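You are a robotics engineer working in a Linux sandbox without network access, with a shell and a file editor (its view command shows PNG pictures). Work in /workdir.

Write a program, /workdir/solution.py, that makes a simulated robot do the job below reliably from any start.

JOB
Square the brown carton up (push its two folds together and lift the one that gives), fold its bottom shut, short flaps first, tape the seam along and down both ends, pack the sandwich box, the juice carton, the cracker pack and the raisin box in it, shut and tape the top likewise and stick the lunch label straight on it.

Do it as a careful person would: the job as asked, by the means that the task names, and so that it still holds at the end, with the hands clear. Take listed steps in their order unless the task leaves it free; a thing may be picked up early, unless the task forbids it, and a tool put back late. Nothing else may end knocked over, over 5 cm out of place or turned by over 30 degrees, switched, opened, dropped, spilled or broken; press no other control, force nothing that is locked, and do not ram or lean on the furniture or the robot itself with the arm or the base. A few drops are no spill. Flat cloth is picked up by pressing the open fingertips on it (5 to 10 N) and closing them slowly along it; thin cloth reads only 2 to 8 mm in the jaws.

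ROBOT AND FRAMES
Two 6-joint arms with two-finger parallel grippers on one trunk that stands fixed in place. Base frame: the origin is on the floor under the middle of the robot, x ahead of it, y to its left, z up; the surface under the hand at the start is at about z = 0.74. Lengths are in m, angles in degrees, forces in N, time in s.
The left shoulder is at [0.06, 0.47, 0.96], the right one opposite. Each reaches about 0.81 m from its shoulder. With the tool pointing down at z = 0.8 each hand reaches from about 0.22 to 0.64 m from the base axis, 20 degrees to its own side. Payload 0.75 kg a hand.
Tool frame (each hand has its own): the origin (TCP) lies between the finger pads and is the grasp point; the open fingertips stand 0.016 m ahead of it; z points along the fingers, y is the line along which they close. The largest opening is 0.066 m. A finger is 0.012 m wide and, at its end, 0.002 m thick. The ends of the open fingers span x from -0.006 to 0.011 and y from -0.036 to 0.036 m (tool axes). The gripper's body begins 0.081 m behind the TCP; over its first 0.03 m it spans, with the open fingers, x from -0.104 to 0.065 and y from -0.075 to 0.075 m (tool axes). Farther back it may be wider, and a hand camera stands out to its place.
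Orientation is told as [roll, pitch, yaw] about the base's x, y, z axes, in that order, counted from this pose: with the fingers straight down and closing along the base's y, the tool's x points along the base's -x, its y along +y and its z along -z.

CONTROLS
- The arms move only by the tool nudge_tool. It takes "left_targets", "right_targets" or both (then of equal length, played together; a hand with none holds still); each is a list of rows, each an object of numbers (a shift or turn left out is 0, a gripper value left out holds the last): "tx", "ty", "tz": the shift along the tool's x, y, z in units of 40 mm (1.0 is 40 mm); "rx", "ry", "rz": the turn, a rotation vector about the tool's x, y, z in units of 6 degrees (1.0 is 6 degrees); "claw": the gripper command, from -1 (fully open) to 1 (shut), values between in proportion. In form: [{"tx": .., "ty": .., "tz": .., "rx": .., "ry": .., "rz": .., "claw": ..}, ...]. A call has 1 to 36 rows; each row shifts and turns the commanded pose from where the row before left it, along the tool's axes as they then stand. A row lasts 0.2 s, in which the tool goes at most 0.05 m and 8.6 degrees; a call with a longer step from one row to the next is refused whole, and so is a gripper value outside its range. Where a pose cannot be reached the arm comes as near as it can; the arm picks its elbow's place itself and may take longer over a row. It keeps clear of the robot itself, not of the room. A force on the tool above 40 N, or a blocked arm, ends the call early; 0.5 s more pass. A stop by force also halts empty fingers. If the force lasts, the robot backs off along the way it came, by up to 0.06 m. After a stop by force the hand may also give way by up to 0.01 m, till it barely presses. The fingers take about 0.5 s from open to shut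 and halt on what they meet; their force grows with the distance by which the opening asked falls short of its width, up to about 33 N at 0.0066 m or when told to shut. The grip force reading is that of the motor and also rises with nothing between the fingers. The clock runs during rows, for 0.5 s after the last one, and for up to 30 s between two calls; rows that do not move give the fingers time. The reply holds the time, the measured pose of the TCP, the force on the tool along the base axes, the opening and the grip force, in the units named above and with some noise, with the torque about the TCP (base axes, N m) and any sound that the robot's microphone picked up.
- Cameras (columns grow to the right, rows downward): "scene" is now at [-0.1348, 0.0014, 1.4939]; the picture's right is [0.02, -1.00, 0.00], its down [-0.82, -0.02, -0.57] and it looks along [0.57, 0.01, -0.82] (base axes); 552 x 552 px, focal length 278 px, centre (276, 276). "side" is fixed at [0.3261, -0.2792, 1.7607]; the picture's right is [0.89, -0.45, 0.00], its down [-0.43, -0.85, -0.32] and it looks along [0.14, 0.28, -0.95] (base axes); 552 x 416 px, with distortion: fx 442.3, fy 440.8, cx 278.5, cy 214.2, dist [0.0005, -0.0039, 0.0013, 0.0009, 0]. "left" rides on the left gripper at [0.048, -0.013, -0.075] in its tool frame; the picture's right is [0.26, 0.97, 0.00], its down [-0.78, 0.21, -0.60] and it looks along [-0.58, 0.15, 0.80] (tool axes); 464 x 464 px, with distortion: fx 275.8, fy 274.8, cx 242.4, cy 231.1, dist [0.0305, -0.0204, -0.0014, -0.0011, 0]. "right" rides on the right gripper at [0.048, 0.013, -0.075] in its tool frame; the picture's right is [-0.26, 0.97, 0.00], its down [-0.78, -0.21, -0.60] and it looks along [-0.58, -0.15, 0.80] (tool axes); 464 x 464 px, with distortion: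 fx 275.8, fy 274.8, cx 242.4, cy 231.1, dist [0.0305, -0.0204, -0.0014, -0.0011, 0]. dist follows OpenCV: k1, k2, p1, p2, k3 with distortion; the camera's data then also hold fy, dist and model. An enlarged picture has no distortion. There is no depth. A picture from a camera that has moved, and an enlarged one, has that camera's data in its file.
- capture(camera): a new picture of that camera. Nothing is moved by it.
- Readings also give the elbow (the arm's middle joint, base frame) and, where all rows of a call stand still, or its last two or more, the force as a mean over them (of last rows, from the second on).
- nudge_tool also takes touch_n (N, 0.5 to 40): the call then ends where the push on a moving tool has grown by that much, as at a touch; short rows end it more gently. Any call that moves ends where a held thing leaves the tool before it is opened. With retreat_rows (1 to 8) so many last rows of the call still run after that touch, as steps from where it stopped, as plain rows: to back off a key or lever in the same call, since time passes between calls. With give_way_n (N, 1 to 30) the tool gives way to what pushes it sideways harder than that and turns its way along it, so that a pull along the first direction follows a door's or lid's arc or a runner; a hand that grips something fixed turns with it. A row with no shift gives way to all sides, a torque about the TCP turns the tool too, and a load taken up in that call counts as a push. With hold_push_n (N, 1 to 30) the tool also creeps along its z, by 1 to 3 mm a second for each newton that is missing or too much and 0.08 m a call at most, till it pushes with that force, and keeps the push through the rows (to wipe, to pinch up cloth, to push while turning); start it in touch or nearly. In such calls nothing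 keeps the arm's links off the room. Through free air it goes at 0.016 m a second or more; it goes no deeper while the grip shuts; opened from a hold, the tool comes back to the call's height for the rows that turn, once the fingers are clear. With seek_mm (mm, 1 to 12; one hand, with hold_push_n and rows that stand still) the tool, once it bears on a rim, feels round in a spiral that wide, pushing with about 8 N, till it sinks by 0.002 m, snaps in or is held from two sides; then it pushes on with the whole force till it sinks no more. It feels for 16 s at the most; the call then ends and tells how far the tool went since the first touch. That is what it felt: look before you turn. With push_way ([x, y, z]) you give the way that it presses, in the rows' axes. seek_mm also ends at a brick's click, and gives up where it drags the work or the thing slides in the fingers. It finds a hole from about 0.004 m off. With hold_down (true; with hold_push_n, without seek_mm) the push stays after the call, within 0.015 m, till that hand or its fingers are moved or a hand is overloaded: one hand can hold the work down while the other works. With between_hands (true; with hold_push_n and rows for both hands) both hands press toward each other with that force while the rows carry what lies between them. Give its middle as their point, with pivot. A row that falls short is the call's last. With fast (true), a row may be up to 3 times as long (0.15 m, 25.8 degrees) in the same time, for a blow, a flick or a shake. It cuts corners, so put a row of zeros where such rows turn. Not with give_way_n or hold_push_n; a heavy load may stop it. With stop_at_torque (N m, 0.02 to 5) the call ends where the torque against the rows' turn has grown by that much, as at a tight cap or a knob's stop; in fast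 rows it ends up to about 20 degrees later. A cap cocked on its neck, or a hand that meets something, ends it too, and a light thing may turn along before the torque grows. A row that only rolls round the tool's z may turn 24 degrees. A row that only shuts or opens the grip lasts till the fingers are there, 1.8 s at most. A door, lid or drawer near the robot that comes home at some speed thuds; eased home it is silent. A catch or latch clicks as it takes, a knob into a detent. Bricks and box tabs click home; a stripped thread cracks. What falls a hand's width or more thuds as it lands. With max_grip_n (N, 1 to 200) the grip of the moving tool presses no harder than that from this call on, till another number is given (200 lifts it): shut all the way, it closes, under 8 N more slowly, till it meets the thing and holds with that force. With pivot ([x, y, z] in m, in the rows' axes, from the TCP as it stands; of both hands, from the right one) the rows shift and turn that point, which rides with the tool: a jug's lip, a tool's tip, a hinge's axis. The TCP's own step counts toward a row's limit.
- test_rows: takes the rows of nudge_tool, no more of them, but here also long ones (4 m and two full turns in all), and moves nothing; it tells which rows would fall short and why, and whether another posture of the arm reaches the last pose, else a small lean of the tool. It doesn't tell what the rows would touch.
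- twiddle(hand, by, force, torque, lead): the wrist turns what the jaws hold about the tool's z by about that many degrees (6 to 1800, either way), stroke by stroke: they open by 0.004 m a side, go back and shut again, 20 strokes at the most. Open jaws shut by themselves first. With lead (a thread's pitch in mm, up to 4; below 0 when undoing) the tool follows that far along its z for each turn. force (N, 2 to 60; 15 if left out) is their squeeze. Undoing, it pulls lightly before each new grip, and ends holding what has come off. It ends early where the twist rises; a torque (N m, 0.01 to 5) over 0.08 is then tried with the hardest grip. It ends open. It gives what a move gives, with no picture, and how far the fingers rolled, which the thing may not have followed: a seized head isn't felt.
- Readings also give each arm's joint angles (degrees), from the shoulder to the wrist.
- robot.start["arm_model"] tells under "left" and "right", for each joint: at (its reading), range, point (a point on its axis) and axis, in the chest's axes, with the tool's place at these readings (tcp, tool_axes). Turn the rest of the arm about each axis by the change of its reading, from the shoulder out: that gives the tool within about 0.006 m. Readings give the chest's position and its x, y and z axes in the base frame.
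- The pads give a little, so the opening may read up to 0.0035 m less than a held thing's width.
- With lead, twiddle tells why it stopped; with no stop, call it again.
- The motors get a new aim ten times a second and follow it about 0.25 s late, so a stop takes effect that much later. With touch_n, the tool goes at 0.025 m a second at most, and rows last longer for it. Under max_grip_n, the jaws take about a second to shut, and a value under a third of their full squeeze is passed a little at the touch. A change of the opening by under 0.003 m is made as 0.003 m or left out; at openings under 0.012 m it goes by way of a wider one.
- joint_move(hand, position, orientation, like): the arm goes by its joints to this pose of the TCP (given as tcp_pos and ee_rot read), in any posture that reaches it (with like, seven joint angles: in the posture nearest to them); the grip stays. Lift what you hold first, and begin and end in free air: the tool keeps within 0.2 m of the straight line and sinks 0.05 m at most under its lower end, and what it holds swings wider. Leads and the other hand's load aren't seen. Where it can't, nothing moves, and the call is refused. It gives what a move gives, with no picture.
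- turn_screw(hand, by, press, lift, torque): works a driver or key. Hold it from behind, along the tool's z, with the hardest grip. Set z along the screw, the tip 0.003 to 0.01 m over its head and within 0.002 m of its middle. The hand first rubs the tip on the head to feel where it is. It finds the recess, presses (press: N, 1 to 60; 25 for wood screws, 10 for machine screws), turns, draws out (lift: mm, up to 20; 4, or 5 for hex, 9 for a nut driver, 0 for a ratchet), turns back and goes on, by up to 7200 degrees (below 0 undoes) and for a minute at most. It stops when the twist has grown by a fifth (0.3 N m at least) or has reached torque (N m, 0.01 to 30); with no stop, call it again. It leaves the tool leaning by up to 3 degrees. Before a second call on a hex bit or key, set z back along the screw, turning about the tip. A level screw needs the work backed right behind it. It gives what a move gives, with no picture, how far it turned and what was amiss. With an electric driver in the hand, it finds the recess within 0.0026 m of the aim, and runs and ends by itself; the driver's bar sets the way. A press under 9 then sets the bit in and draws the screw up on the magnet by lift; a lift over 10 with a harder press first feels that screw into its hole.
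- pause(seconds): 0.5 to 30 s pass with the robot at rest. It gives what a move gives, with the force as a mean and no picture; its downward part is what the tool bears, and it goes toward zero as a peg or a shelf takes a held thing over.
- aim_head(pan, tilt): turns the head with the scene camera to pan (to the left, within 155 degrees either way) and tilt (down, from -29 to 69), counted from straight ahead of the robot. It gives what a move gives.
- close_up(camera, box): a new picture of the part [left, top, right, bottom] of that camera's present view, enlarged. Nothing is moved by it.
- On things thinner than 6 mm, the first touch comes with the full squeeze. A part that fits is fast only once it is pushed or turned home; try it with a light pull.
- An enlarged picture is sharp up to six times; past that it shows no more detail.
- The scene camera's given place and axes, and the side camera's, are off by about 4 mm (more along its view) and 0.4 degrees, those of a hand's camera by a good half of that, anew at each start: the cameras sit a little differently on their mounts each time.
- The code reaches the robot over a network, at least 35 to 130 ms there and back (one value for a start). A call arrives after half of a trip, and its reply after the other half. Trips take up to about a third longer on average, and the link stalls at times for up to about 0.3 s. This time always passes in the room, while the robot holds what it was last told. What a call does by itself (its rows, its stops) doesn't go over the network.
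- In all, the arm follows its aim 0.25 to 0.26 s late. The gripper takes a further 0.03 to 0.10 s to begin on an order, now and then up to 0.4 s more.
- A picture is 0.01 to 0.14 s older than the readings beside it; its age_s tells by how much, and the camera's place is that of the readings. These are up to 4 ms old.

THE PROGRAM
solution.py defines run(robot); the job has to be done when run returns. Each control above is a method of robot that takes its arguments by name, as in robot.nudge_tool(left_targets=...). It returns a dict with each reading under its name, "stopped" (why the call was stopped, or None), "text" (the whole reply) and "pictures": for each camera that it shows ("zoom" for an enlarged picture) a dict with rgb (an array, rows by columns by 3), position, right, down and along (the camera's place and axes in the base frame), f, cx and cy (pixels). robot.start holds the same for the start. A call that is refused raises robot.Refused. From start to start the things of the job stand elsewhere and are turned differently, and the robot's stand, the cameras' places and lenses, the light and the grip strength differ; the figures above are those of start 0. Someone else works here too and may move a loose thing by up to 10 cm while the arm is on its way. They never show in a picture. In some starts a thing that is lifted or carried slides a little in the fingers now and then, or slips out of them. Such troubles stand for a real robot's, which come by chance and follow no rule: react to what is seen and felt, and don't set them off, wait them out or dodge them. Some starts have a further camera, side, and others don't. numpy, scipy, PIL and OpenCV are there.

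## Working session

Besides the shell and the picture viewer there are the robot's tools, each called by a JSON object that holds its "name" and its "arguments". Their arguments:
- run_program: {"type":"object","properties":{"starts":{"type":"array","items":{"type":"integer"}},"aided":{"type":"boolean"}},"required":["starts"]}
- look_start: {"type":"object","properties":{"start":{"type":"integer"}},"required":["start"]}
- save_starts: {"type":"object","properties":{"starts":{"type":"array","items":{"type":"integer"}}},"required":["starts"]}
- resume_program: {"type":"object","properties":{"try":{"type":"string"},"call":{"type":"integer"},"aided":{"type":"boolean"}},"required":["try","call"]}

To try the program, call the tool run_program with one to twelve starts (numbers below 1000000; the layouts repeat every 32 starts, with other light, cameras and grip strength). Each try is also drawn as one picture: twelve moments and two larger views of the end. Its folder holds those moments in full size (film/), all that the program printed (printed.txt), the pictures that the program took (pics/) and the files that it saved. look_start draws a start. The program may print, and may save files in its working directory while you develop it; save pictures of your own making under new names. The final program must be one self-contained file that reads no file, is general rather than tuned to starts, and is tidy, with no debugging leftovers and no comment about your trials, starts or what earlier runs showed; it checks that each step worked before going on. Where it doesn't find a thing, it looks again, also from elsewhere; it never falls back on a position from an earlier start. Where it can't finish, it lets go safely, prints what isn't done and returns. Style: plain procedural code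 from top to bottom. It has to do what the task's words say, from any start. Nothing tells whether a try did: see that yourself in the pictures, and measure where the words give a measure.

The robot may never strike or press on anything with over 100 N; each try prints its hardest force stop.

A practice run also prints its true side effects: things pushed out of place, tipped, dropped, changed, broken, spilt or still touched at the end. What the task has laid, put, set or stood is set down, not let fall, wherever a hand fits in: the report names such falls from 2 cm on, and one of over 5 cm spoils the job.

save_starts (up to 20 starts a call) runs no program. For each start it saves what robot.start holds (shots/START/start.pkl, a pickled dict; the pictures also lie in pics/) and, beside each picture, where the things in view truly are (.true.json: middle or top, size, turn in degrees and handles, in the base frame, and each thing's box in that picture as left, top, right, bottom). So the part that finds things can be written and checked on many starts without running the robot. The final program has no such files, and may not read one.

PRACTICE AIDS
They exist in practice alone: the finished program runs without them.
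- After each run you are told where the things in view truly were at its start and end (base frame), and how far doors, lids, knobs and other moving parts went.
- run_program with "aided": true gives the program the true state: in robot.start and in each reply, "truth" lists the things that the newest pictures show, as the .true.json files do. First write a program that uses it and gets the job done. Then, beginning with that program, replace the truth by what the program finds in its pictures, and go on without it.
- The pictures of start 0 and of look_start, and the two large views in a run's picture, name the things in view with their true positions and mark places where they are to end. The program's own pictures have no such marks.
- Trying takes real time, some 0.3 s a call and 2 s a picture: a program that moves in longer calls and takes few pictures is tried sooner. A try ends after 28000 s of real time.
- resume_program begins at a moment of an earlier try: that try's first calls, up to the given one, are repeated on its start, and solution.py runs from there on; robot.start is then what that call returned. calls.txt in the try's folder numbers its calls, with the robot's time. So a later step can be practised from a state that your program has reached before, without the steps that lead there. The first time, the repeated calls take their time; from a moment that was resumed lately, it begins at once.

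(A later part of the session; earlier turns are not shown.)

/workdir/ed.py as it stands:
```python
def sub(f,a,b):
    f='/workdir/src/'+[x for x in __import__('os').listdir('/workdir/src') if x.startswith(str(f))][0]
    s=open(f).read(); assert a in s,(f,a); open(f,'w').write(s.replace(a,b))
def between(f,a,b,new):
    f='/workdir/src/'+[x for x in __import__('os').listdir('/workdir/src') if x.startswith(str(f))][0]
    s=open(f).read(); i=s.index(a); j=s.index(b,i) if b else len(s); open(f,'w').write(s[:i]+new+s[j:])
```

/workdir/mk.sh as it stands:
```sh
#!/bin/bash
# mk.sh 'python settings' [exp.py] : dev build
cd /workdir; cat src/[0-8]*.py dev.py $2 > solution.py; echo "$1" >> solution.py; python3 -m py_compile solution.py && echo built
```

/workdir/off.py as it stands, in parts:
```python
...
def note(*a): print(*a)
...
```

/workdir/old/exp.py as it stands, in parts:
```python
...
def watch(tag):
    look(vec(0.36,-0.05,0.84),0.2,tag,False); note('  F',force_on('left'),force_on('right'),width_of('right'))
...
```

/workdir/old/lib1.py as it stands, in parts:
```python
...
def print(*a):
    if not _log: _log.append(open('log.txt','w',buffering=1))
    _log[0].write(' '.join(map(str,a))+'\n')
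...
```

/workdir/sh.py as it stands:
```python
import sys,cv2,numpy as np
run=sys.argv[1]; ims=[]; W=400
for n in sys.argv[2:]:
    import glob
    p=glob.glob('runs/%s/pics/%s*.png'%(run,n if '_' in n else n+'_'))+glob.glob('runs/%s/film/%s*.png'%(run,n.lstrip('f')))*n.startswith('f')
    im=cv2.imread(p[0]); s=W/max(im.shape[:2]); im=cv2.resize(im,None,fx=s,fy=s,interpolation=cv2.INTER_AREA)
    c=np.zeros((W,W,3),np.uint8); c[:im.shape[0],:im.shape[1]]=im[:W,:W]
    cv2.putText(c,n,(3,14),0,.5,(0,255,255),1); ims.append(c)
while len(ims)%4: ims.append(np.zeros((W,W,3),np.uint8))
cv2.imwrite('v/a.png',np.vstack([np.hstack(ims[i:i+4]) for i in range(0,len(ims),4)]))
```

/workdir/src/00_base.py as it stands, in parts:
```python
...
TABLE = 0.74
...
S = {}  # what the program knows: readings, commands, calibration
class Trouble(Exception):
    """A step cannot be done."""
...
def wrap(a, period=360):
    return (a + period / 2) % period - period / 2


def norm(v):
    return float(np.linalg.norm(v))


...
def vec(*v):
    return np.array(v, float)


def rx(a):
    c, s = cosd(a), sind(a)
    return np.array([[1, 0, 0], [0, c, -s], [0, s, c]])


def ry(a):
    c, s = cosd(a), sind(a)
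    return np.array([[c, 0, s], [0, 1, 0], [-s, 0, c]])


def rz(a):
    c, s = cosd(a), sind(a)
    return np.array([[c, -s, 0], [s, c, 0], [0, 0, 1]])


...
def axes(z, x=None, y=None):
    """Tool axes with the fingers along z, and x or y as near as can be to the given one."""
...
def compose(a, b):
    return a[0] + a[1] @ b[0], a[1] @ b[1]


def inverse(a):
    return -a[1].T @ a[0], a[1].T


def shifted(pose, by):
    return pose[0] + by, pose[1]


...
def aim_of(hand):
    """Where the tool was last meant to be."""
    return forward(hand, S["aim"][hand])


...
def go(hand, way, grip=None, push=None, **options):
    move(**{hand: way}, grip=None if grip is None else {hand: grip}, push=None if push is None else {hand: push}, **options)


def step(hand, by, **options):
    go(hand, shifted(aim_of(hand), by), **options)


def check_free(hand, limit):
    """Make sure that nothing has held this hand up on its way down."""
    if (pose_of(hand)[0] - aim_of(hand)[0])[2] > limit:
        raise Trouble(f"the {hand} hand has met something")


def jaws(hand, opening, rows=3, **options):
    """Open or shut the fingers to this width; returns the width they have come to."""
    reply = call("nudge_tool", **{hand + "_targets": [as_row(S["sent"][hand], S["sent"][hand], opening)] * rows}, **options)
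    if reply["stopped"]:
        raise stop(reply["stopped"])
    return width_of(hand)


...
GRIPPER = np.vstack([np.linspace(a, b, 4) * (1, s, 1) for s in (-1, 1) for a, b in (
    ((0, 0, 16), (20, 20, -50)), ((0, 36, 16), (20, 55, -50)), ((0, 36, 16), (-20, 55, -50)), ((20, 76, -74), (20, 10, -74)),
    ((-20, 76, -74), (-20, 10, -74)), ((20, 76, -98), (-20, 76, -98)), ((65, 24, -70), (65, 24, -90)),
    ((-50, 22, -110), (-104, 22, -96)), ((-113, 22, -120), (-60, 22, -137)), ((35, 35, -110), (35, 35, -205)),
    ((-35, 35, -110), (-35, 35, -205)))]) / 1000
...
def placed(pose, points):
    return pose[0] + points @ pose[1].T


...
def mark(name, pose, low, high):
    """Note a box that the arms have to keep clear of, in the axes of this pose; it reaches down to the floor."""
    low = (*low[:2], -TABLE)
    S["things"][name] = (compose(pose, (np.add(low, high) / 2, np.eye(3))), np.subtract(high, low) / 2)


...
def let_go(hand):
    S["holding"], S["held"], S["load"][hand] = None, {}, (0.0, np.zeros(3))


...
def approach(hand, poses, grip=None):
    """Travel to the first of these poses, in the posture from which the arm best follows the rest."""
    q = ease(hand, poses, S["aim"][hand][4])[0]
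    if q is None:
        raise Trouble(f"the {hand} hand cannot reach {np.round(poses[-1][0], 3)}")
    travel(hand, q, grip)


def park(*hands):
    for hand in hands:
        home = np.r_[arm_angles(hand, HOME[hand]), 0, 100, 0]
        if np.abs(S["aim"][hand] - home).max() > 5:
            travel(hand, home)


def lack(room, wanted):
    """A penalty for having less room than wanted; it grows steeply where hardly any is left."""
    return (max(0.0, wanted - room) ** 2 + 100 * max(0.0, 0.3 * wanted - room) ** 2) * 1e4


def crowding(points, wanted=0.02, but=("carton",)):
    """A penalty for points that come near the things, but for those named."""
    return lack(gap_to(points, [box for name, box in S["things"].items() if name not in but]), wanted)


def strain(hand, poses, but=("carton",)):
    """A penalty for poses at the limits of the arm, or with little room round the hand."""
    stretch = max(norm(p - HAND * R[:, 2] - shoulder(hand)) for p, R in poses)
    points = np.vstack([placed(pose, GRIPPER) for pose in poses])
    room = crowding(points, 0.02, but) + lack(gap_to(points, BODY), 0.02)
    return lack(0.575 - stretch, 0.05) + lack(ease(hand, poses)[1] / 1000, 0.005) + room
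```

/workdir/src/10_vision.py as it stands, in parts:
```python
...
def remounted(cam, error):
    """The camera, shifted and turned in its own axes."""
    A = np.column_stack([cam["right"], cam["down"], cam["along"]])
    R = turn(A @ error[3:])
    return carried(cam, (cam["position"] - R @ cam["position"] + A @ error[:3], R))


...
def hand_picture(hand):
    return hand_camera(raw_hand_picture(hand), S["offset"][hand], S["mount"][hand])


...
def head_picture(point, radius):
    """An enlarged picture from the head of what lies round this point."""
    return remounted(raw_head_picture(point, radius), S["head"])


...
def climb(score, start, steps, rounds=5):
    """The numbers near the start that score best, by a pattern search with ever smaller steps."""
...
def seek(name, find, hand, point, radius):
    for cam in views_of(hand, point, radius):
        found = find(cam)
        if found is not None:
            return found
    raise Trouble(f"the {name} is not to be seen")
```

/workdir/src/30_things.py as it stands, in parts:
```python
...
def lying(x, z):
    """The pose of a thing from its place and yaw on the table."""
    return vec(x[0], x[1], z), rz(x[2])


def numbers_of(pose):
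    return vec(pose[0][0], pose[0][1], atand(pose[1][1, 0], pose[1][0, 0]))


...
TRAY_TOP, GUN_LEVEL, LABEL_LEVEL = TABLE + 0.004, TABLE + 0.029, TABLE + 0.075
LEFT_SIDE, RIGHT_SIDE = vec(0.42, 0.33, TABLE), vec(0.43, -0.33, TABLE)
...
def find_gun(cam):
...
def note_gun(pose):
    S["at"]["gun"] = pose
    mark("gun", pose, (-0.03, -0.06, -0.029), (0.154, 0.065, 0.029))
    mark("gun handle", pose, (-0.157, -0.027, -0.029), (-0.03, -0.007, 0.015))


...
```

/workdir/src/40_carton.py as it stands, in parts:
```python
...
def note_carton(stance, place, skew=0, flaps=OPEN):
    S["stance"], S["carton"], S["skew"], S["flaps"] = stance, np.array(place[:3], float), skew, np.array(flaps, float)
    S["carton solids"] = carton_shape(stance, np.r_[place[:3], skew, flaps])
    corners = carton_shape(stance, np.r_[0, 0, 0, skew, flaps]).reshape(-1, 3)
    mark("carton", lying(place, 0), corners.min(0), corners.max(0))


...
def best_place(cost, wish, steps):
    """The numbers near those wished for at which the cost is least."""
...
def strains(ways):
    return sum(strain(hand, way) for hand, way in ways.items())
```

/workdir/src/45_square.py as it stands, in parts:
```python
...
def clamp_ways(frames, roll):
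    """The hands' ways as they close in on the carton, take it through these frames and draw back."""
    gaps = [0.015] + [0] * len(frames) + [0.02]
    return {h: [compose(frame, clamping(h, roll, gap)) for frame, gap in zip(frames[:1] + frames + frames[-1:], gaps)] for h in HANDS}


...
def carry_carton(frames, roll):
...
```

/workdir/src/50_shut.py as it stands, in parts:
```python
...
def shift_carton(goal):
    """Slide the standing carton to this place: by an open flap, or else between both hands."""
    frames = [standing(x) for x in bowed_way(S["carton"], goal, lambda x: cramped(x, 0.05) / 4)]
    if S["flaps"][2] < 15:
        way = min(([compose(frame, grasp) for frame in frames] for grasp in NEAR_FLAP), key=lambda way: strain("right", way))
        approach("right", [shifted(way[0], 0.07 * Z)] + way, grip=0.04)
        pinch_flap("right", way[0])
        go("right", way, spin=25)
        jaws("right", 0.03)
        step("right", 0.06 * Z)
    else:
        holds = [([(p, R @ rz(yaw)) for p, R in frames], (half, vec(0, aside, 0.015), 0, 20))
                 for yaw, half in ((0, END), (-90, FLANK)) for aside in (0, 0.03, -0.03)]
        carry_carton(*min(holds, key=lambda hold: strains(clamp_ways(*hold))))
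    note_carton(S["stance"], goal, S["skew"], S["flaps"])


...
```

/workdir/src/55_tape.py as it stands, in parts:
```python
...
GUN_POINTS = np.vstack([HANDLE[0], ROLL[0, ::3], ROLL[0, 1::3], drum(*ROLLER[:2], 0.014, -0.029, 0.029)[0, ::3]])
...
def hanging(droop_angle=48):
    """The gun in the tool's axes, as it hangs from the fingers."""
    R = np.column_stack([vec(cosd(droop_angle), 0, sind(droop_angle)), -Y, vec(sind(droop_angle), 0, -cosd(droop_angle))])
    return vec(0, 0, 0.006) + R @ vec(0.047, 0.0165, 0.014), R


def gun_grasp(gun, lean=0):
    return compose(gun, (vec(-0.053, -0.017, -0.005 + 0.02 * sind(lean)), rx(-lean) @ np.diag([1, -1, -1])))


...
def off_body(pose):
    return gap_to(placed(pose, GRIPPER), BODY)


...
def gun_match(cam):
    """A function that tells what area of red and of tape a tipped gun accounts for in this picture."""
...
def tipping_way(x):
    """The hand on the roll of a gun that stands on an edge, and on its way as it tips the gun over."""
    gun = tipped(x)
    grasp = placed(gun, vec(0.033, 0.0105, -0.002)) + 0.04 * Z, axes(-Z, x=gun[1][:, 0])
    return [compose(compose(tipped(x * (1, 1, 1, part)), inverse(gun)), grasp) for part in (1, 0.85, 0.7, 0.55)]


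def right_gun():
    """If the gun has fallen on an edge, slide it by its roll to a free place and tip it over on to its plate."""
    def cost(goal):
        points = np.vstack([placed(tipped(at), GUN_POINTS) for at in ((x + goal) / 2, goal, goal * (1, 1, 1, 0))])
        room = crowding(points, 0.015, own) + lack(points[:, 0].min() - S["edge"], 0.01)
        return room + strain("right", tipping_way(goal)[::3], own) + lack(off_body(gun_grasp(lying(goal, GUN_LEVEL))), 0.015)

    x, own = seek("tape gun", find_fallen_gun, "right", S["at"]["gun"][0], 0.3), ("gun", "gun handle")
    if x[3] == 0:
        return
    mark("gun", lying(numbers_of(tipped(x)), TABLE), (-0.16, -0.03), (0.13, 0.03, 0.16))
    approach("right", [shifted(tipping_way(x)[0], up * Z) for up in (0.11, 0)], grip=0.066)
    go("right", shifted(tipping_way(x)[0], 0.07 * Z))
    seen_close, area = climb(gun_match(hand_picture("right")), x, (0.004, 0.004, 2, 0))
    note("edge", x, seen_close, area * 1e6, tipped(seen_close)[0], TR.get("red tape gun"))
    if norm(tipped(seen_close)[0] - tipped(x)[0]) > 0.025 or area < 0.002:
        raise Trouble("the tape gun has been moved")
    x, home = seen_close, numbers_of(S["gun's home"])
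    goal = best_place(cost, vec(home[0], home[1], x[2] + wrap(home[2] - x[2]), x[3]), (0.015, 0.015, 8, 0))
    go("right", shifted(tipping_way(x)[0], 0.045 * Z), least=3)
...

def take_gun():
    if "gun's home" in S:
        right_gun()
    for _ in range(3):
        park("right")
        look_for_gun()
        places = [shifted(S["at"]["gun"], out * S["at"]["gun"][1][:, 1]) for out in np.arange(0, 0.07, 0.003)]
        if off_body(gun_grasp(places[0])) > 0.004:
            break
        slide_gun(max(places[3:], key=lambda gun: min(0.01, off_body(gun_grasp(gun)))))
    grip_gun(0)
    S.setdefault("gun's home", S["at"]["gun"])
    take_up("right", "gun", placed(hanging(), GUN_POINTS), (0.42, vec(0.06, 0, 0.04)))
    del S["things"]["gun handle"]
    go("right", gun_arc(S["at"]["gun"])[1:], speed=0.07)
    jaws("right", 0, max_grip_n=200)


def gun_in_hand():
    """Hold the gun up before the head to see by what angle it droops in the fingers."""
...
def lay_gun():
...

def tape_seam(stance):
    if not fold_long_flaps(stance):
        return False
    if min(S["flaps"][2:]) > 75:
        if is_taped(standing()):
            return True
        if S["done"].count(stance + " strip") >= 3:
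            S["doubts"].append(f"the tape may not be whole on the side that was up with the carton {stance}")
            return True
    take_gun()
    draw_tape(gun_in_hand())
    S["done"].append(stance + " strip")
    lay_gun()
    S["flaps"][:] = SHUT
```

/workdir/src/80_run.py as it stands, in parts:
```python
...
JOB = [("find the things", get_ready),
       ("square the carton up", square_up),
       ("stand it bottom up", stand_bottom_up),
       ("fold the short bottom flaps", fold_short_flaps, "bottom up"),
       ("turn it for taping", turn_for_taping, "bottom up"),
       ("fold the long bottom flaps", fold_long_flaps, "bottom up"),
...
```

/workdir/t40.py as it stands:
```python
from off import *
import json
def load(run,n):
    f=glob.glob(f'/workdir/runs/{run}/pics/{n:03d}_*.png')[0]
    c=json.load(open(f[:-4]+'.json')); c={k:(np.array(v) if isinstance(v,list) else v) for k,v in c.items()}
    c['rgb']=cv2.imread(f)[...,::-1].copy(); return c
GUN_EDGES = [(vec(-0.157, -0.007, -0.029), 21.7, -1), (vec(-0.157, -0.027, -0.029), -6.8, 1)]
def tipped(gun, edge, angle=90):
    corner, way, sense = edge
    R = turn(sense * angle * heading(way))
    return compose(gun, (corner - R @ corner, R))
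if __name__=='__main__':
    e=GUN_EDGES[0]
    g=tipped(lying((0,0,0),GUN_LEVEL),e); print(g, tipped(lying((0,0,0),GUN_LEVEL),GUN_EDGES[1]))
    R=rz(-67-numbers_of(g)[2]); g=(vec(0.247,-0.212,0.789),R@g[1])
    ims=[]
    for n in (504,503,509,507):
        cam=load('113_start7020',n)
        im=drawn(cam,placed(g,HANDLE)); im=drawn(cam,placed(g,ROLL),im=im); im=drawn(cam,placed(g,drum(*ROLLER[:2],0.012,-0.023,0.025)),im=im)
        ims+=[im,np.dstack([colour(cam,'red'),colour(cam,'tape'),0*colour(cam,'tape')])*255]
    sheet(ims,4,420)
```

```bash
cd /workdir && cat > _e.py <<'EOF'
from ed import *
sub(55,'''def take_gun():
    if "gun's home" in S:
        right_gun()
''','''def take_gun():
''')
sub(55,'''def tape_seam(stance):
''','''def tape_seam(stance):
    if "gun's home" in S:
        right_gun()
''')
sub(55,'''    if x[3] == 0:
        return
''','''    if x[3] == 0:
        note_gun(tipped(x))
        return
''')
sub(55,'"""If the gun has fallen on an edge, slide it by its roll to a free place and tip it over on to its plate."""','"""Find a gun that has fallen; if it stands on an edge, slide it by its roll to a free place and tip it on to its plate."""')
sub(50,'''    """Slide the standing carton to this place: by an open flap, or else between both hands."""''','''    """Slide the standing carton to this place: by an open flap, or else between both hands; tells whether there was room to."""''')
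sub(50,'''        carry_carton(*min(holds, key=lambda hold: strains(clamp_ways(*hold))))
    note_carton(S["stance"], goal, S["skew"], S["flaps"])
''','''        hold = min(holds, key=lambda hold: strains(clamp_ways(*hold)))
        note("hold", strains(clamp_ways(*hold)))
        if strains(clamp_ways(*hold)) > 40:
            return False
        carry_carton(*hold)
    note_carton(S["stance"], goal, S["skew"], S["flaps"])
    return True
''')
sub(50,'''        return True
    shift_carton(goal)
''','''        return True
    return not shift_carton(goal)
''')
EOF
python3 _e.py; grep -n "shift_carton" src/*.py; cat > _t.py <<'EOF'
from t40 import load
from off import *
s,t=pickle.load(open('runs/115_start7020/ck1.pkl','rb'))
cam=remounted(load('113_start7020',485),s['head']); print(numbers_of(find_gun(cam)), s['edge'])
EOF
python3 _t.py
```

```text
src/50_shut.py:71:def shift_carton(goal):
src/50_shut.py:102:    return not shift_carton(goal)
[  0.3015  -0.3029 -83.    ] 0.2179999999999998
```

```bash
cd /workdir && sed -i "s#    S\[\"gun's home\"\]=S\['at'\]\['gun'\];#    S[\"gun's place\"]=S[\"gun's home\"]=S['at']['gun']=lying((0.3015,-0.3029,-83),GUN_LEVEL);#" exp.py && cat exp.py && ./mk.sh "WATCH=('tipped',)" exp.py
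```

```text
_begin2=begin
def begin(robot):
    _begin2(robot)
    s,t=pickle.load(open('/workdir/runs/115_start7020/ck1.pkl','rb')) if os.path.exists('/workdir/runs/115_start7020/ck1.pkl') else pickle.load(open('/workdir/v/cal7020.pkl','rb'))
    S.update(s); S['reading']=robot.start; S['job']=15
    for h in HANDS: take_stock(h)
    for n in PACKS: S['things'].pop(n,None)
    note_carton('upright',vec(0.332,-0.058,-35),0,(88,88,52,52))
    S["gun's place"]=S["gun's home"]=S['at']['gun']=lying((0.3015,-0.3029,-83),GUN_LEVEL); del S['things']['gun'], S['things']['gun handle']
    del JOB[:16]
built
```

{"name": "resume_program", "arguments": {"try": "113_start7020", "call": 450, "aided": true}}

```text
start 7020: the program ran to its end; ended at 1140 s after 145 calls; force stops 0; side effects: none; picture: runs/117_start7020/film.png
truly, at the start (base frame, m): brown carton middle [0.436, 0.093, 0.742], turned -92.0 degrees; sandwich box middle [0.323, 0.487, 0.764], turned 45.0 degrees; brown carton inside top [0.391, 0.094, 0.819], turned -92.0 degrees; juice carton middle [0.378, 0.431, 0.763], turned 45.0 degrees; cracker pack middle [0.429, 0.379, 0.758], turned 45.0 degrees; raisin box middle [0.478, 0.329, 0.755], turned 45.0 degrees; lunch label middle [0.448, -0.251, 0.815], turned -96.0 degrees; cane basket middle [0.545, -0.478, 0.76], turned -90.0 degrees; red napkin middle [0.573, -0.495, 0.765], its own corners [[0.52, -0.403, 0.746], [0.52, -0.548, 0.747], [0.6, -0.587, 0.789], [0.634, -0.407, 0.746]], 35% lying open; lunch tray middle [0.399, 0.41, 0.745], turned 45.0 degrees; red tape gun middle [0.315, -0.28, 0.769], turned -92.0 degrees; label feeder middle [0.474, -0.254, 0.777], turned -96.0 degrees; brown carton left bottom flap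 middle [0.352, 0.125, 0.748], turned to 0.0 degrees (shut 90.0, open 0.0); brown carton left wall middle [0.437, 0.123, 0.748], turned to 2.0 degrees (shut 90.0, open 0.0); brown carton left top flap middle [0.522, 0.12, 0.748], turned to 0.0 degrees (shut 90.0, open 0.0); brown carton front bottom flap middle [0.347, 0.095, 0.742], turned to 0.0 degrees (shut 90.0, open 0.0)
truly, at the end (base frame, m): brown carton middle [0.38, 0.005, 0.792], turned -34.0 degrees; sandwich box middle [0.287, -0.018, 0.767], turned 54.0 degrees; brown carton inside top [0.338, -0.058, 0.748], turned -34.0 degrees; juice carton middle [0.393, -0.088, 0.766], turned 55.0 degrees; cracker pack middle [0.346, -0.049, 0.757], turned 56.0 degrees; raisin box middle [0.357, -0.036, 0.782], turned 56.0 degrees; lunch label middle [0.326, -0.071, 0.845], turned -124.0 degrees; red tape gun middle [0.295, -0.306, 0.769], turned -84.0 degrees; lunch tray middle [0.399, 0.41, 0.745], turned 45.0 degrees; brown carton back wall middle [0.299, -0.125, 0.792], turned to 92.0 degrees (shut 90.0, open 0.0); brown carton back top flap middle [0.32, -0.093, 0.843], turned to 90.2 degrees (shut 90.0, open 0.0); label feeder middle [0.474, -0.254, 0.777], turned -96.0 degrees; brown carton right top flap middle [0.396, -0.099, 0.839], turned to 89.9 degrees (shut 90.0, open 0.0)
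truly, parts that move: brown carton left bottom flap turns from 90 (shut) to 0 (open) degrees: 0 at the start, 0 to 0 on the way, 0 at the end; brown carton left wall turns from 90 (shut) to 0 (open) degrees: 2 at the start, 2 to 88 on the way, 88 at the end; brown carton left top flap turns from 90 (shut) to 0 (open) degrees: 0 at the start, 0 to 90.1 on the way, 89.9 at the end; brown carton front bottom flap turns from 90 (shut) to 0 (open) degrees: 0 at the start, 0 to 0 on the way, 0 at the end; brown carton back top flap turns from 90 (shut) to 0 (open) degrees: 52 at the start, 52 to 90.2 on the way, 90.2 at the end; brown carton back wall turns from 90 (shut) to 0 (open) degrees: 92 at the start, 92 to 92 on the way, 92 at the end; brown carton right top flap turns from 90 (shut) to 0 (open) degrees: 88.6 at the start, 88.6 to 90.2 on the way, 89.9 at the end; brown carton front top flap turns from 90 (shut) to 0 (open) degrees: 52.6 at the start, 52.6 to 90.4 on the way, 90.2 at the end
Starting the step anew, since a move was cut short (out of reach).
The carton is packed, taped and labelled.
```

```bash
cd /workdir && head -50 runs/117_start7020/log.txt | sed -E 's/  */ /g' | cut -c1-330; ls runs/117_start7020/pics | grep png | sort -n | awk -F_ '$1>502' | head -24 | tr '\n' ' '
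```

```text
[56] == 16 tape_seam upright t=885 cpu=0
[57] fallen [ 0.173 -0.053 112. 0. ] 1254 [ 0.175 -0.247 -90. 90. ] 5135 [ 0.393 -0.472 150. -90. ] 1460
[61] edge [ 0.175 -0.247 -90. 90. ] [ 0.177 -0.244 -88.375 90. ] 6531.270 [ 0.251 -0.212 0.792] {'name': 'red tape gun', 'centre': [0.247, -0.212, 0.789], 'size': [0.307, 0.125, 0.058], 'yaw': -67.0, 'tilt': 90, 'foot_top_z': [0.676, 0.903], 'handles': [[0.21, -0.126, 0.772]], 'n': 61}
[61] place [ 0.298 -0.333 -87. 90. ] 1177.210
[64] roll width 0.054
[66] right hand out of reach, approached as far as the arm can: row 11 (row 11: the arm can't take that pose from this posture; short by 0.005 m and 2.0 de
[66] TROUBLE a move was cut short (out of reach)
[75] fallen [ 0.26 -0.351 -92. 0. ] 9118 [ 0.125 -0.298 -140. 90. ] 3351 [ 0.295 -0.37 -99. -90. ] 3708
[76] seen upright [ 0.337 -0.058] [-35 -2 88 89 53 54] 0.000 | m[ 0.334 -0.059 0.792] y-35.0 t90 btf=52 rtf=89
[76] here 20.931
[76] place [ 0.34 -0.06 -32.5 ] 6.450
[81] gun 12 [3.375 2.25 0. ] 0.869
[84] gun width 0.025
[93] gun 0 [ 3. -1.5 0. ] 0.946
[96] gun width 0.022
[100] held [47.5 0.004 0.006] 0.632 0.022
[102] confirm [0. 0. 0.] 0
[105] pressed [-1. 0. 0.5] [ 0.336 -0.058 -34.5 ] | m[ 0.334 -0.059 0.792] y-35.0 t90 bbf=90 btf=90 ftf=90 ltf=90 lw=88 rbf=90 rtf=90 rw=88
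[107] slide [49.5 -2. -4. ]
[108] free [ 1.028 -1.131 3.317]
[109] heard: rip
[110] heard: rip, rip
[113] heard: rip
[114] bear -1.200 [ 3.9 1.8 11.3]
[116] heard: rip
[122] bear 0.100 [2.6 2.1 8.1]
[124] heard: rip, rip, rip, rip
[128] heard: rip
[133] heard: rip
[135] heard: snap
[138] slide [60. -2. -8.]
[146] seen upright [ 0.336 -0.058] [-35 -2 90 90 90 90] 0.010 | m[ 0.334 -0.059 0.792] y-35.0 t90 btf=90 rtf=90
[146] here 22.346
[146] place [ 0.34 -0.06 -32.5 ] 6.450
[147] tape [ 7 9 11 13 16 20 23 27 29 31 34 35 35 36 37 37 36 36 36 34]
[147] tape [8 9 8]
[149] tape [9 7 7]
[149] == 17 stick_label t=1047 cpu=8
[151] seen upright [ 0.336 -0.058] [-35 -2 90 90 90 90] 0.010 | m[ 0.334 -0.059 0.792] y-35.0 t90 btf=90 rtf=90
[153] seen upright [ 0.336 -0.058] [-35 -2 90 90 90 90] 0.010 | m[ 0.334 -0.059 0.792] y-35.0 t90 btf=90 rtf=90
[153] here 22.346
[153] place [ 0.34 -0.06 -32.5 ] 6.450
[159] label [4. 0.5 0. ] 0.250 0.730
[165] confirm [1. 0. 0.] 81
[170] label [ 4. -17. 73.] yaw 0.0 27 [0.844, 0.885] n170
[172] label [ -2. -17. 54.] yaw 0.0 4 [0.845, 0.848] n172
[177] seen upright [ 0.336 -0.058] [-35 -2 90 90 90 90] 0.010 | m[ 0.334 -0.059 0.792] y-35.0 t90 btf=90 rtf=90
[178] label at [-0.005 -0.017 0. ] label [ -3. -17. 53.] yaw 0.0 0 [0.845, 0.846] n178
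[200] seen upright [ 0.342 -0.058] [-34 -2 90 90 90 90] 0.010 | m[ 0.34 -0.06 0.792] y-34.0 t90 btf=90 rtf=90
[201] label at [-0.005 -0.02 2.125] label [ -2. -16. 53.] yaw 0.0 0 [0.845, 0.846] n201
504_zoom.png 508_right.png 522_zoom.png 523_zoom.png 524_zoom.png 525_zoom.png 528_right.png 537_zoom.png 538_zoom.png 541_right.png 548_zoom.png 550_zoom.png 553_zoom.png 555_right.png 587_right.png 596_zoom.png 597_zoom.png 599_right.png 601_zoom.png 602_zoom.png 603_zoom.png 604_zoom.png 605_zoom.png 609_right.png 
```

```bash
cd /workdir && cat > _e.py <<'EOF'
from ed import *
between(55,'def tipping_way(x):','def take_gun():','''def tipping_way(x):
    """The hand over the roll of a gun that stands on an edge, on that roll, and where its open finger has pushed the gun over."""
    p, R = tipped(x)
    grasp = p + R @ vec(0.033, 0.0105, -0.002) + 0.04 * Z, axes(-Z, x=R[:, 0])
    return [shifted(grasp, 0.11 * Z), grasp, shifted(grasp, 0.028 * Z - 0.07 * R[:, 2])]


def right_gun():
    """Find a gun that has fallen; if it stands on an edge, slide it by its roll to a free place and tip it on to its plate."""
    def cost(goal):
        points = np.vstack([placed(tipped(at), GUN_POINTS) for at in (goal, goal * (1, 1, 1, 0))])
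        room = crowding(points, 0.012, own) + lack(points[:, 0].min() - S["edge"], 0.01)
        return room + strain("right", tipping_way(goal)[1:], own) + lack(off_body(gun_grasp(lying(goal, GUN_LEVEL), 12)), 0.01)

    x, own = seek("tape gun", find_fallen_gun, "right", S["at"]["gun"][0], 0.3), ("gun", "gun handle")
    if x[3] == 0:
        note_gun(tipped(x))
        return
    mark("gun", lying(numbers_of(tipped(x)), TABLE), (-0.16, -0.03), (0.13, 0.03, 0.16))
    approach("right", tipping_way(x)[:2], grip=0.066)
    step("right", -0.04 * Z)
    seen_close, area = climb(gun_match(hand_picture("right")), x, (0.004, 0.004, 2, 0))
    note("edge", x, seen_close, area * 1e6, tipped(seen_close)[0], TR.get("red tape gun", {}).get("centre"))
    if norm(tipped(seen_close)[0] - tipped(x)[0]) > 0.025 or area < 0.002:
        raise Trouble("the tape gun has been moved")
    x, home = seen_close, numbers_of(S["gun's home"])
    goal = best_place(cost, vec(home[0], home[1], x[2] + wrap(home[2] - x[2]), x[3]), (0.015, 0.015, 8, 0))
    go("right", shifted(tipping_way(x)[1], 0.045 * Z), least=3)
    go("right", tipping_way(x)[1], speed=0.04)
    check_free("right", 0.009)
    if not 0.04 < jaws("right", 0, 6, max_grip_n=20) < 0.062:
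        raise Trouble("the fingers have missed the tape gun's roll")
    go("right", [shifted(tipping_way(x + (goal - x) * t)[1], 0.004 * Z) for t in np.linspace(0, 1, 5)], speed=0.05, spin=15)
    jaws("right", 0.066, max_grip_n=200)
    watch("tipped")
    go("right", tipping_way(goal)[2], speed=0.03)
    note_gun(lying(goal, GUN_LEVEL))
    step("right", 0.08 * Z)
    watch("tipped")
    note("flat", goal, TR.get("red tape gun"))


''')
EOF
python3 _e.py; ./mk.sh "WATCH=('tipped',);UNTIL=17" exp.py
```

```text
built
```

{"name": "resume_program", "arguments": {"try": "113_start7020", "call": 450, "aided": true}}

```text
start 7020: the program ran to its end; ended at 1058 s after 102 calls; force stops 0; side effects: none; picture: runs/118_start7020/film.png
truly, at the start (base frame, m): brown carton middle [0.436, 0.093, 0.742], turned -92.0 degrees; sandwich box middle [0.323, 0.487, 0.764], turned 45.0 degrees; brown carton inside top [0.391, 0.094, 0.819], turned -92.0 degrees; juice carton middle [0.378, 0.431, 0.763], turned 45.0 degrees; cracker pack middle [0.429, 0.379, 0.758], turned 45.0 degrees; raisin box middle [0.478, 0.329, 0.755], turned 45.0 degrees; lunch label middle [0.448, -0.251, 0.815], turned -96.0 degrees; cane basket middle [0.545, -0.478, 0.76], turned -90.0 degrees; red napkin middle [0.573, -0.495, 0.765], its own corners [[0.52, -0.403, 0.746], [0.52, -0.548, 0.747], [0.6, -0.587, 0.789], [0.634, -0.407, 0.746]], 35% lying open; lunch tray middle [0.399, 0.41, 0.745], turned 45.0 degrees; red tape gun middle [0.315, -0.28, 0.769], turned -92.0 degrees; label feeder middle [0.474, -0.254, 0.777], turned -96.0 degrees; brown carton left bottom flap middle [0.352, 0.125, 0.748], turned to 0.0 degrees (shut 90.0, open 0.0); brown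 carton left wall middle [0.437, 0.123, 0.748], turned to 2.0 degrees (shut 90.0, open 0.0); brown carton left top flap middle [0.522, 0.12, 0.748], turned to 0.0 degrees (shut 90.0, open 0.0); brown carton front bottom flap middle [0.347, 0.095, 0.742], turned to 0.0 degrees (shut 90.0, open 0.0)
truly, at the end (base frame, m): brown carton middle [0.376, 0.005, 0.792], turned -35.0 degrees; sandwich box middle [0.282, -0.016, 0.767], turned 54.0 degrees; brown carton inside top [0.332, -0.058, 0.748], turned -35.0 degrees; juice carton middle [0.387, -0.088, 0.766], turned 54.0 degrees; cracker pack middle [0.341, -0.049, 0.757], turned 55.0 degrees; raisin box middle [0.351, -0.036, 0.782], turned 55.0 degrees; lunch label middle [0.448, -0.251, 0.815], turned -96.0 degrees; brown carton right top flap middle [0.39, -0.099, 0.839], turned to 90.0 degrees (shut 90.0, open 0.0); brown carton back top flap middle [0.314, -0.092, 0.843], turned to 90.0 degrees (shut 90.0, open 0.0); brown carton right wall middle [0.422, -0.12, 0.792], turned to 88.0 degrees (shut 90.0, open 0.0); label feeder middle [0.474, -0.254, 0.777], turned -96.0 degrees; brown carton back wall middle [0.292, -0.124, 0.792], turned to 92.0 degrees (shut 90.0, open 0.0); brown carton front top flap middle [0.354, -0.026, 0.843], turned to 90.3 degrees (shut 90.0, open 0.0); red tape gun middle [0.294, -0.298, 0.769], turned -84.0 degrees; brown carton right bottom flap middle [0.39, -0.099, 0.745], turned to 89.7 degrees (shut 90.0, open 0.0); brown carton left top flap middle [0.278, -0.019, 0.839], turned to 90.0 degrees (shut 90.0, open 0.0)
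truly, parts that move: brown carton left bottom flap turns from 90 (shut) to 0 (open) degrees: 0 at the start, 0 to 0 on the way, 0 at the end; brown carton left wall turns from 90 (shut) to 0 (open) degrees: 2 at the start, 2 to 88 on the way, 88 at the end; brown carton left top flap turns from 90 (shut) to 0 (open) degrees: 0 at the start, 0 to 90.1 on the way, 90 at the end; brown carton front bottom flap turns from 90 (shut) to 0 (open) degrees: 0 at the start, 0 to 0 on the way, 0 at the end; brown carton back top flap turns from 90 (shut) to 0 (open) degrees: 52 at the start, 52 to 90.3 on the way, 90 at the end; brown carton back wall turns from 90 (shut) to 0 (open) degrees: 92 at the start, 92 to 92 on the way, 92 at the end; brown carton right top flap turns from 90 (shut) to 0 (open) degrees: 88.6 at the start, 88.6 to 90.2 on the way, 90 at the end; brown carton front top flap turns from 90 (shut) to 0 (open) degrees: 52.6 at the start, 52.6 to 90.4 on the way, 90.3 at the end
Stopped, since until. Not done: stick the label on
```

```bash
cd /workdir && head -22 runs/118_start7020/log.txt | sed -E 's/  */ /g' | cut -c1-260; L=$(ls runs/118_start7020/pics | grep png | sort -n | awk -F_ '$1>502{print $1}' | head -4); echo $L; python3 sh.py 118_start7020 $L
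```

```text
[56] == 16 tape_seam upright t=885 cpu=0
[57] fallen [ 0.173 -0.053 112. 0. ] 1254 [ 0.175 -0.247 -90. 90. ] 5135 [ 0.393 -0.472 150. -90. ] 1460
[61] edge [ 0.175 -0.247 -90. 90. ] [ 0.177 -0.244 -88.375 90. ] 6531.270 [ 0.251 -0.212 0.792] [0.247, -0.212, 0.789]
[61] place [ 0.275 -0.348 -83. 90. ] 0.030
[67] tipped | m[ 0.334 -0.059 0.792] y-35.0 t90 bbf=90 btf=52 rbf=90 rtf=89 rw=88 F [ 1. -1. 1.] [ 4. 2. -0.]
[70] tipped | m[ 0.334 -0.059 0.792] y-35.0 t90 bbf=90 btf=52 rbf=90 rtf=89 rw=88 F [ 1. -0. 1.] [-0. 1. -6.]
[70] flat [ 0.275 -0.348 -83. 90. ] {'name': 'red tape gun', 'centre': [0.253, -0.345, 0.769], 'size': [0.307, 0.125, 0.058], 'yaw': -97.0, 'tilt': 0, 'foot_top_z': [0.74, 0.798], 'handles': [[0.247, -0.251, 0.769]], 'n': 70}
[72] seen upright [ 0.336 -0.058] [-35 -2 88 88 52 53] 0.000 | m[ 0.334 -0.059 0.792] y-35.0 t90 btf=52 rtf=89
[72] here 22.346
[72] place [ 0.34 -0.06 -32.5 ] 6.450
[77] gun 16 [3.75 2.25 0. ] 0.838
[80] gun width 0.028
[89] gun 8 [3.188 2.25 0. ] 0.816
[92] gun width 0.023
[101] gun 0 [ 3. -3.75 0. ] 0.775
[104] gun width 0.022
[108] held [47.25 0.003 0.004] 0.638 0.022
[111] confirm [1. 0. 0.] 44
[114] pressed [1. 0. 0.] [ 0.337 -0.058 -35. ] | m[ 0.334 -0.059 0.792] y-35.0 t90 bbf=90 btf=90 ftf=90 ltf=90 lw=88 rbf=90 rtf=90 rw=88
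[116] slide [51.75 -8. -4. ]
[117] free [ 0.9 -1.902 4.061]
[118] heard: rip
504 508 514 517
```

View /workdir/v/a.png

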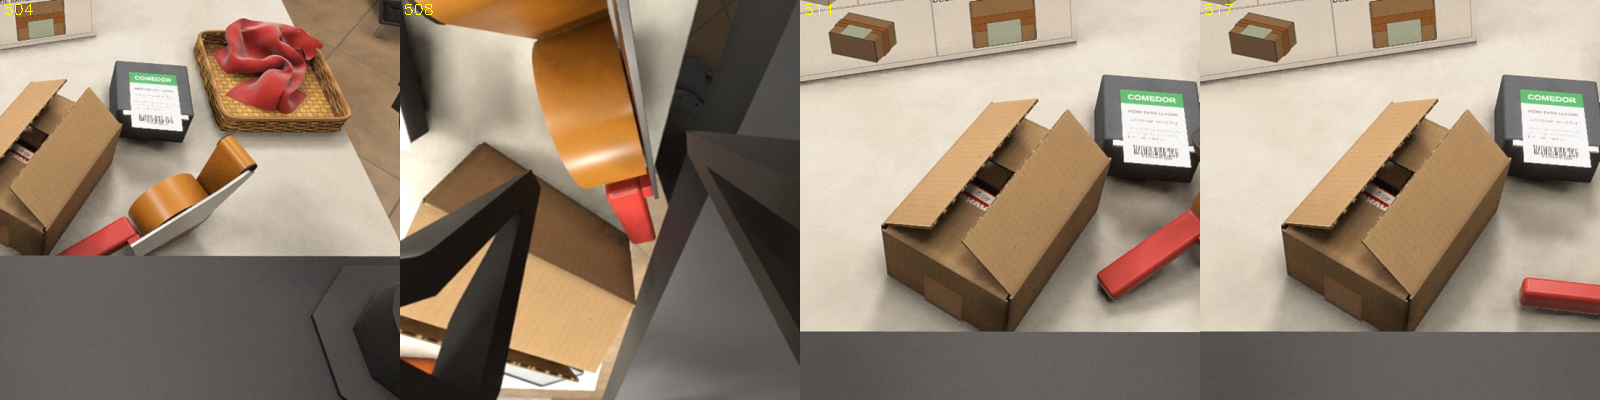

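```bash
cd /workdir && python3 - <<'EOF'
from ed import *
sub(55,'lack(points[:, 0].min() - S["edge"], 0.01)','lack(points[:, 0].min() - S["edge"], 0.035)')
EOF
cp exp.py old/exp_gun_resume.py; cat > exp.py <<'EOF'
def dropper():
    if S.get('dropped'): return True
    take_gun(); home=numbers_of(S["gun's home"]); sense=1 if int(abs(home[0])*1000)%2 else -1
    best=None
    for sg in (sense,-sense):
      for pitch in (15,25,35):
        for yaw in (0,-25,25,50,-50):
          for dx,dy in ((0.0,-0.03),(0.03,-0.03),(-0.02,-0.03),(0,0.03)):
            R=rz(home[2]+yaw)@ry(pitch)@rx(sg*90); p=vec(home[0]+dx,home[1]+dy,TABLE+0.012-(GUN_POINTS@R[2]).min())
            pose=compose((p,R),inverse(hanging()))
            c=strain('right',[shifted(pose,0.08*Z),pose],())+crowding(placed((p,R),GUN_POINTS),0.02,('gun',))+lack(placed(pose,GRIPPER)[:,2].min()-TABLE,0.02)+(pitch-15)*0.3+(sg!=sense)*30+lack(placed((p,R),GUN_POINTS)[:,0].min()-S['edge'],0.02)
            if best is None or c<best[0]: best=(c,pose,sg,pitch,yaw)
    note('drop',best[0],best[2:])
    approach('right',[shifted(best[1],0.08*Z),best[1]]); go('right',best[1],speed=0.05)
    S['dropped']=True; let_go('right'); jaws('right',0.066); step('right',-0.05*aim_of('right')[1][:,2]+0.02*Z); step('right',0.1*Z); park('right')
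    head_picture(RIGHT_SIDE,0.3); note('lies',TR.get('red tape gun'))
    return True
def recover():
    right_gun(); take_gun(); gun_in_hand(); lay_gun(); park('right'); head_picture(RIGHT_SIDE,0.3); note('end',TR.get('red tape gun')); return True
JOB[1:]=[('drop',dropper),('recover',recover)]
EOF
./mk.sh "WATCH=('tipped',)" exp.py
```

```text
built
```

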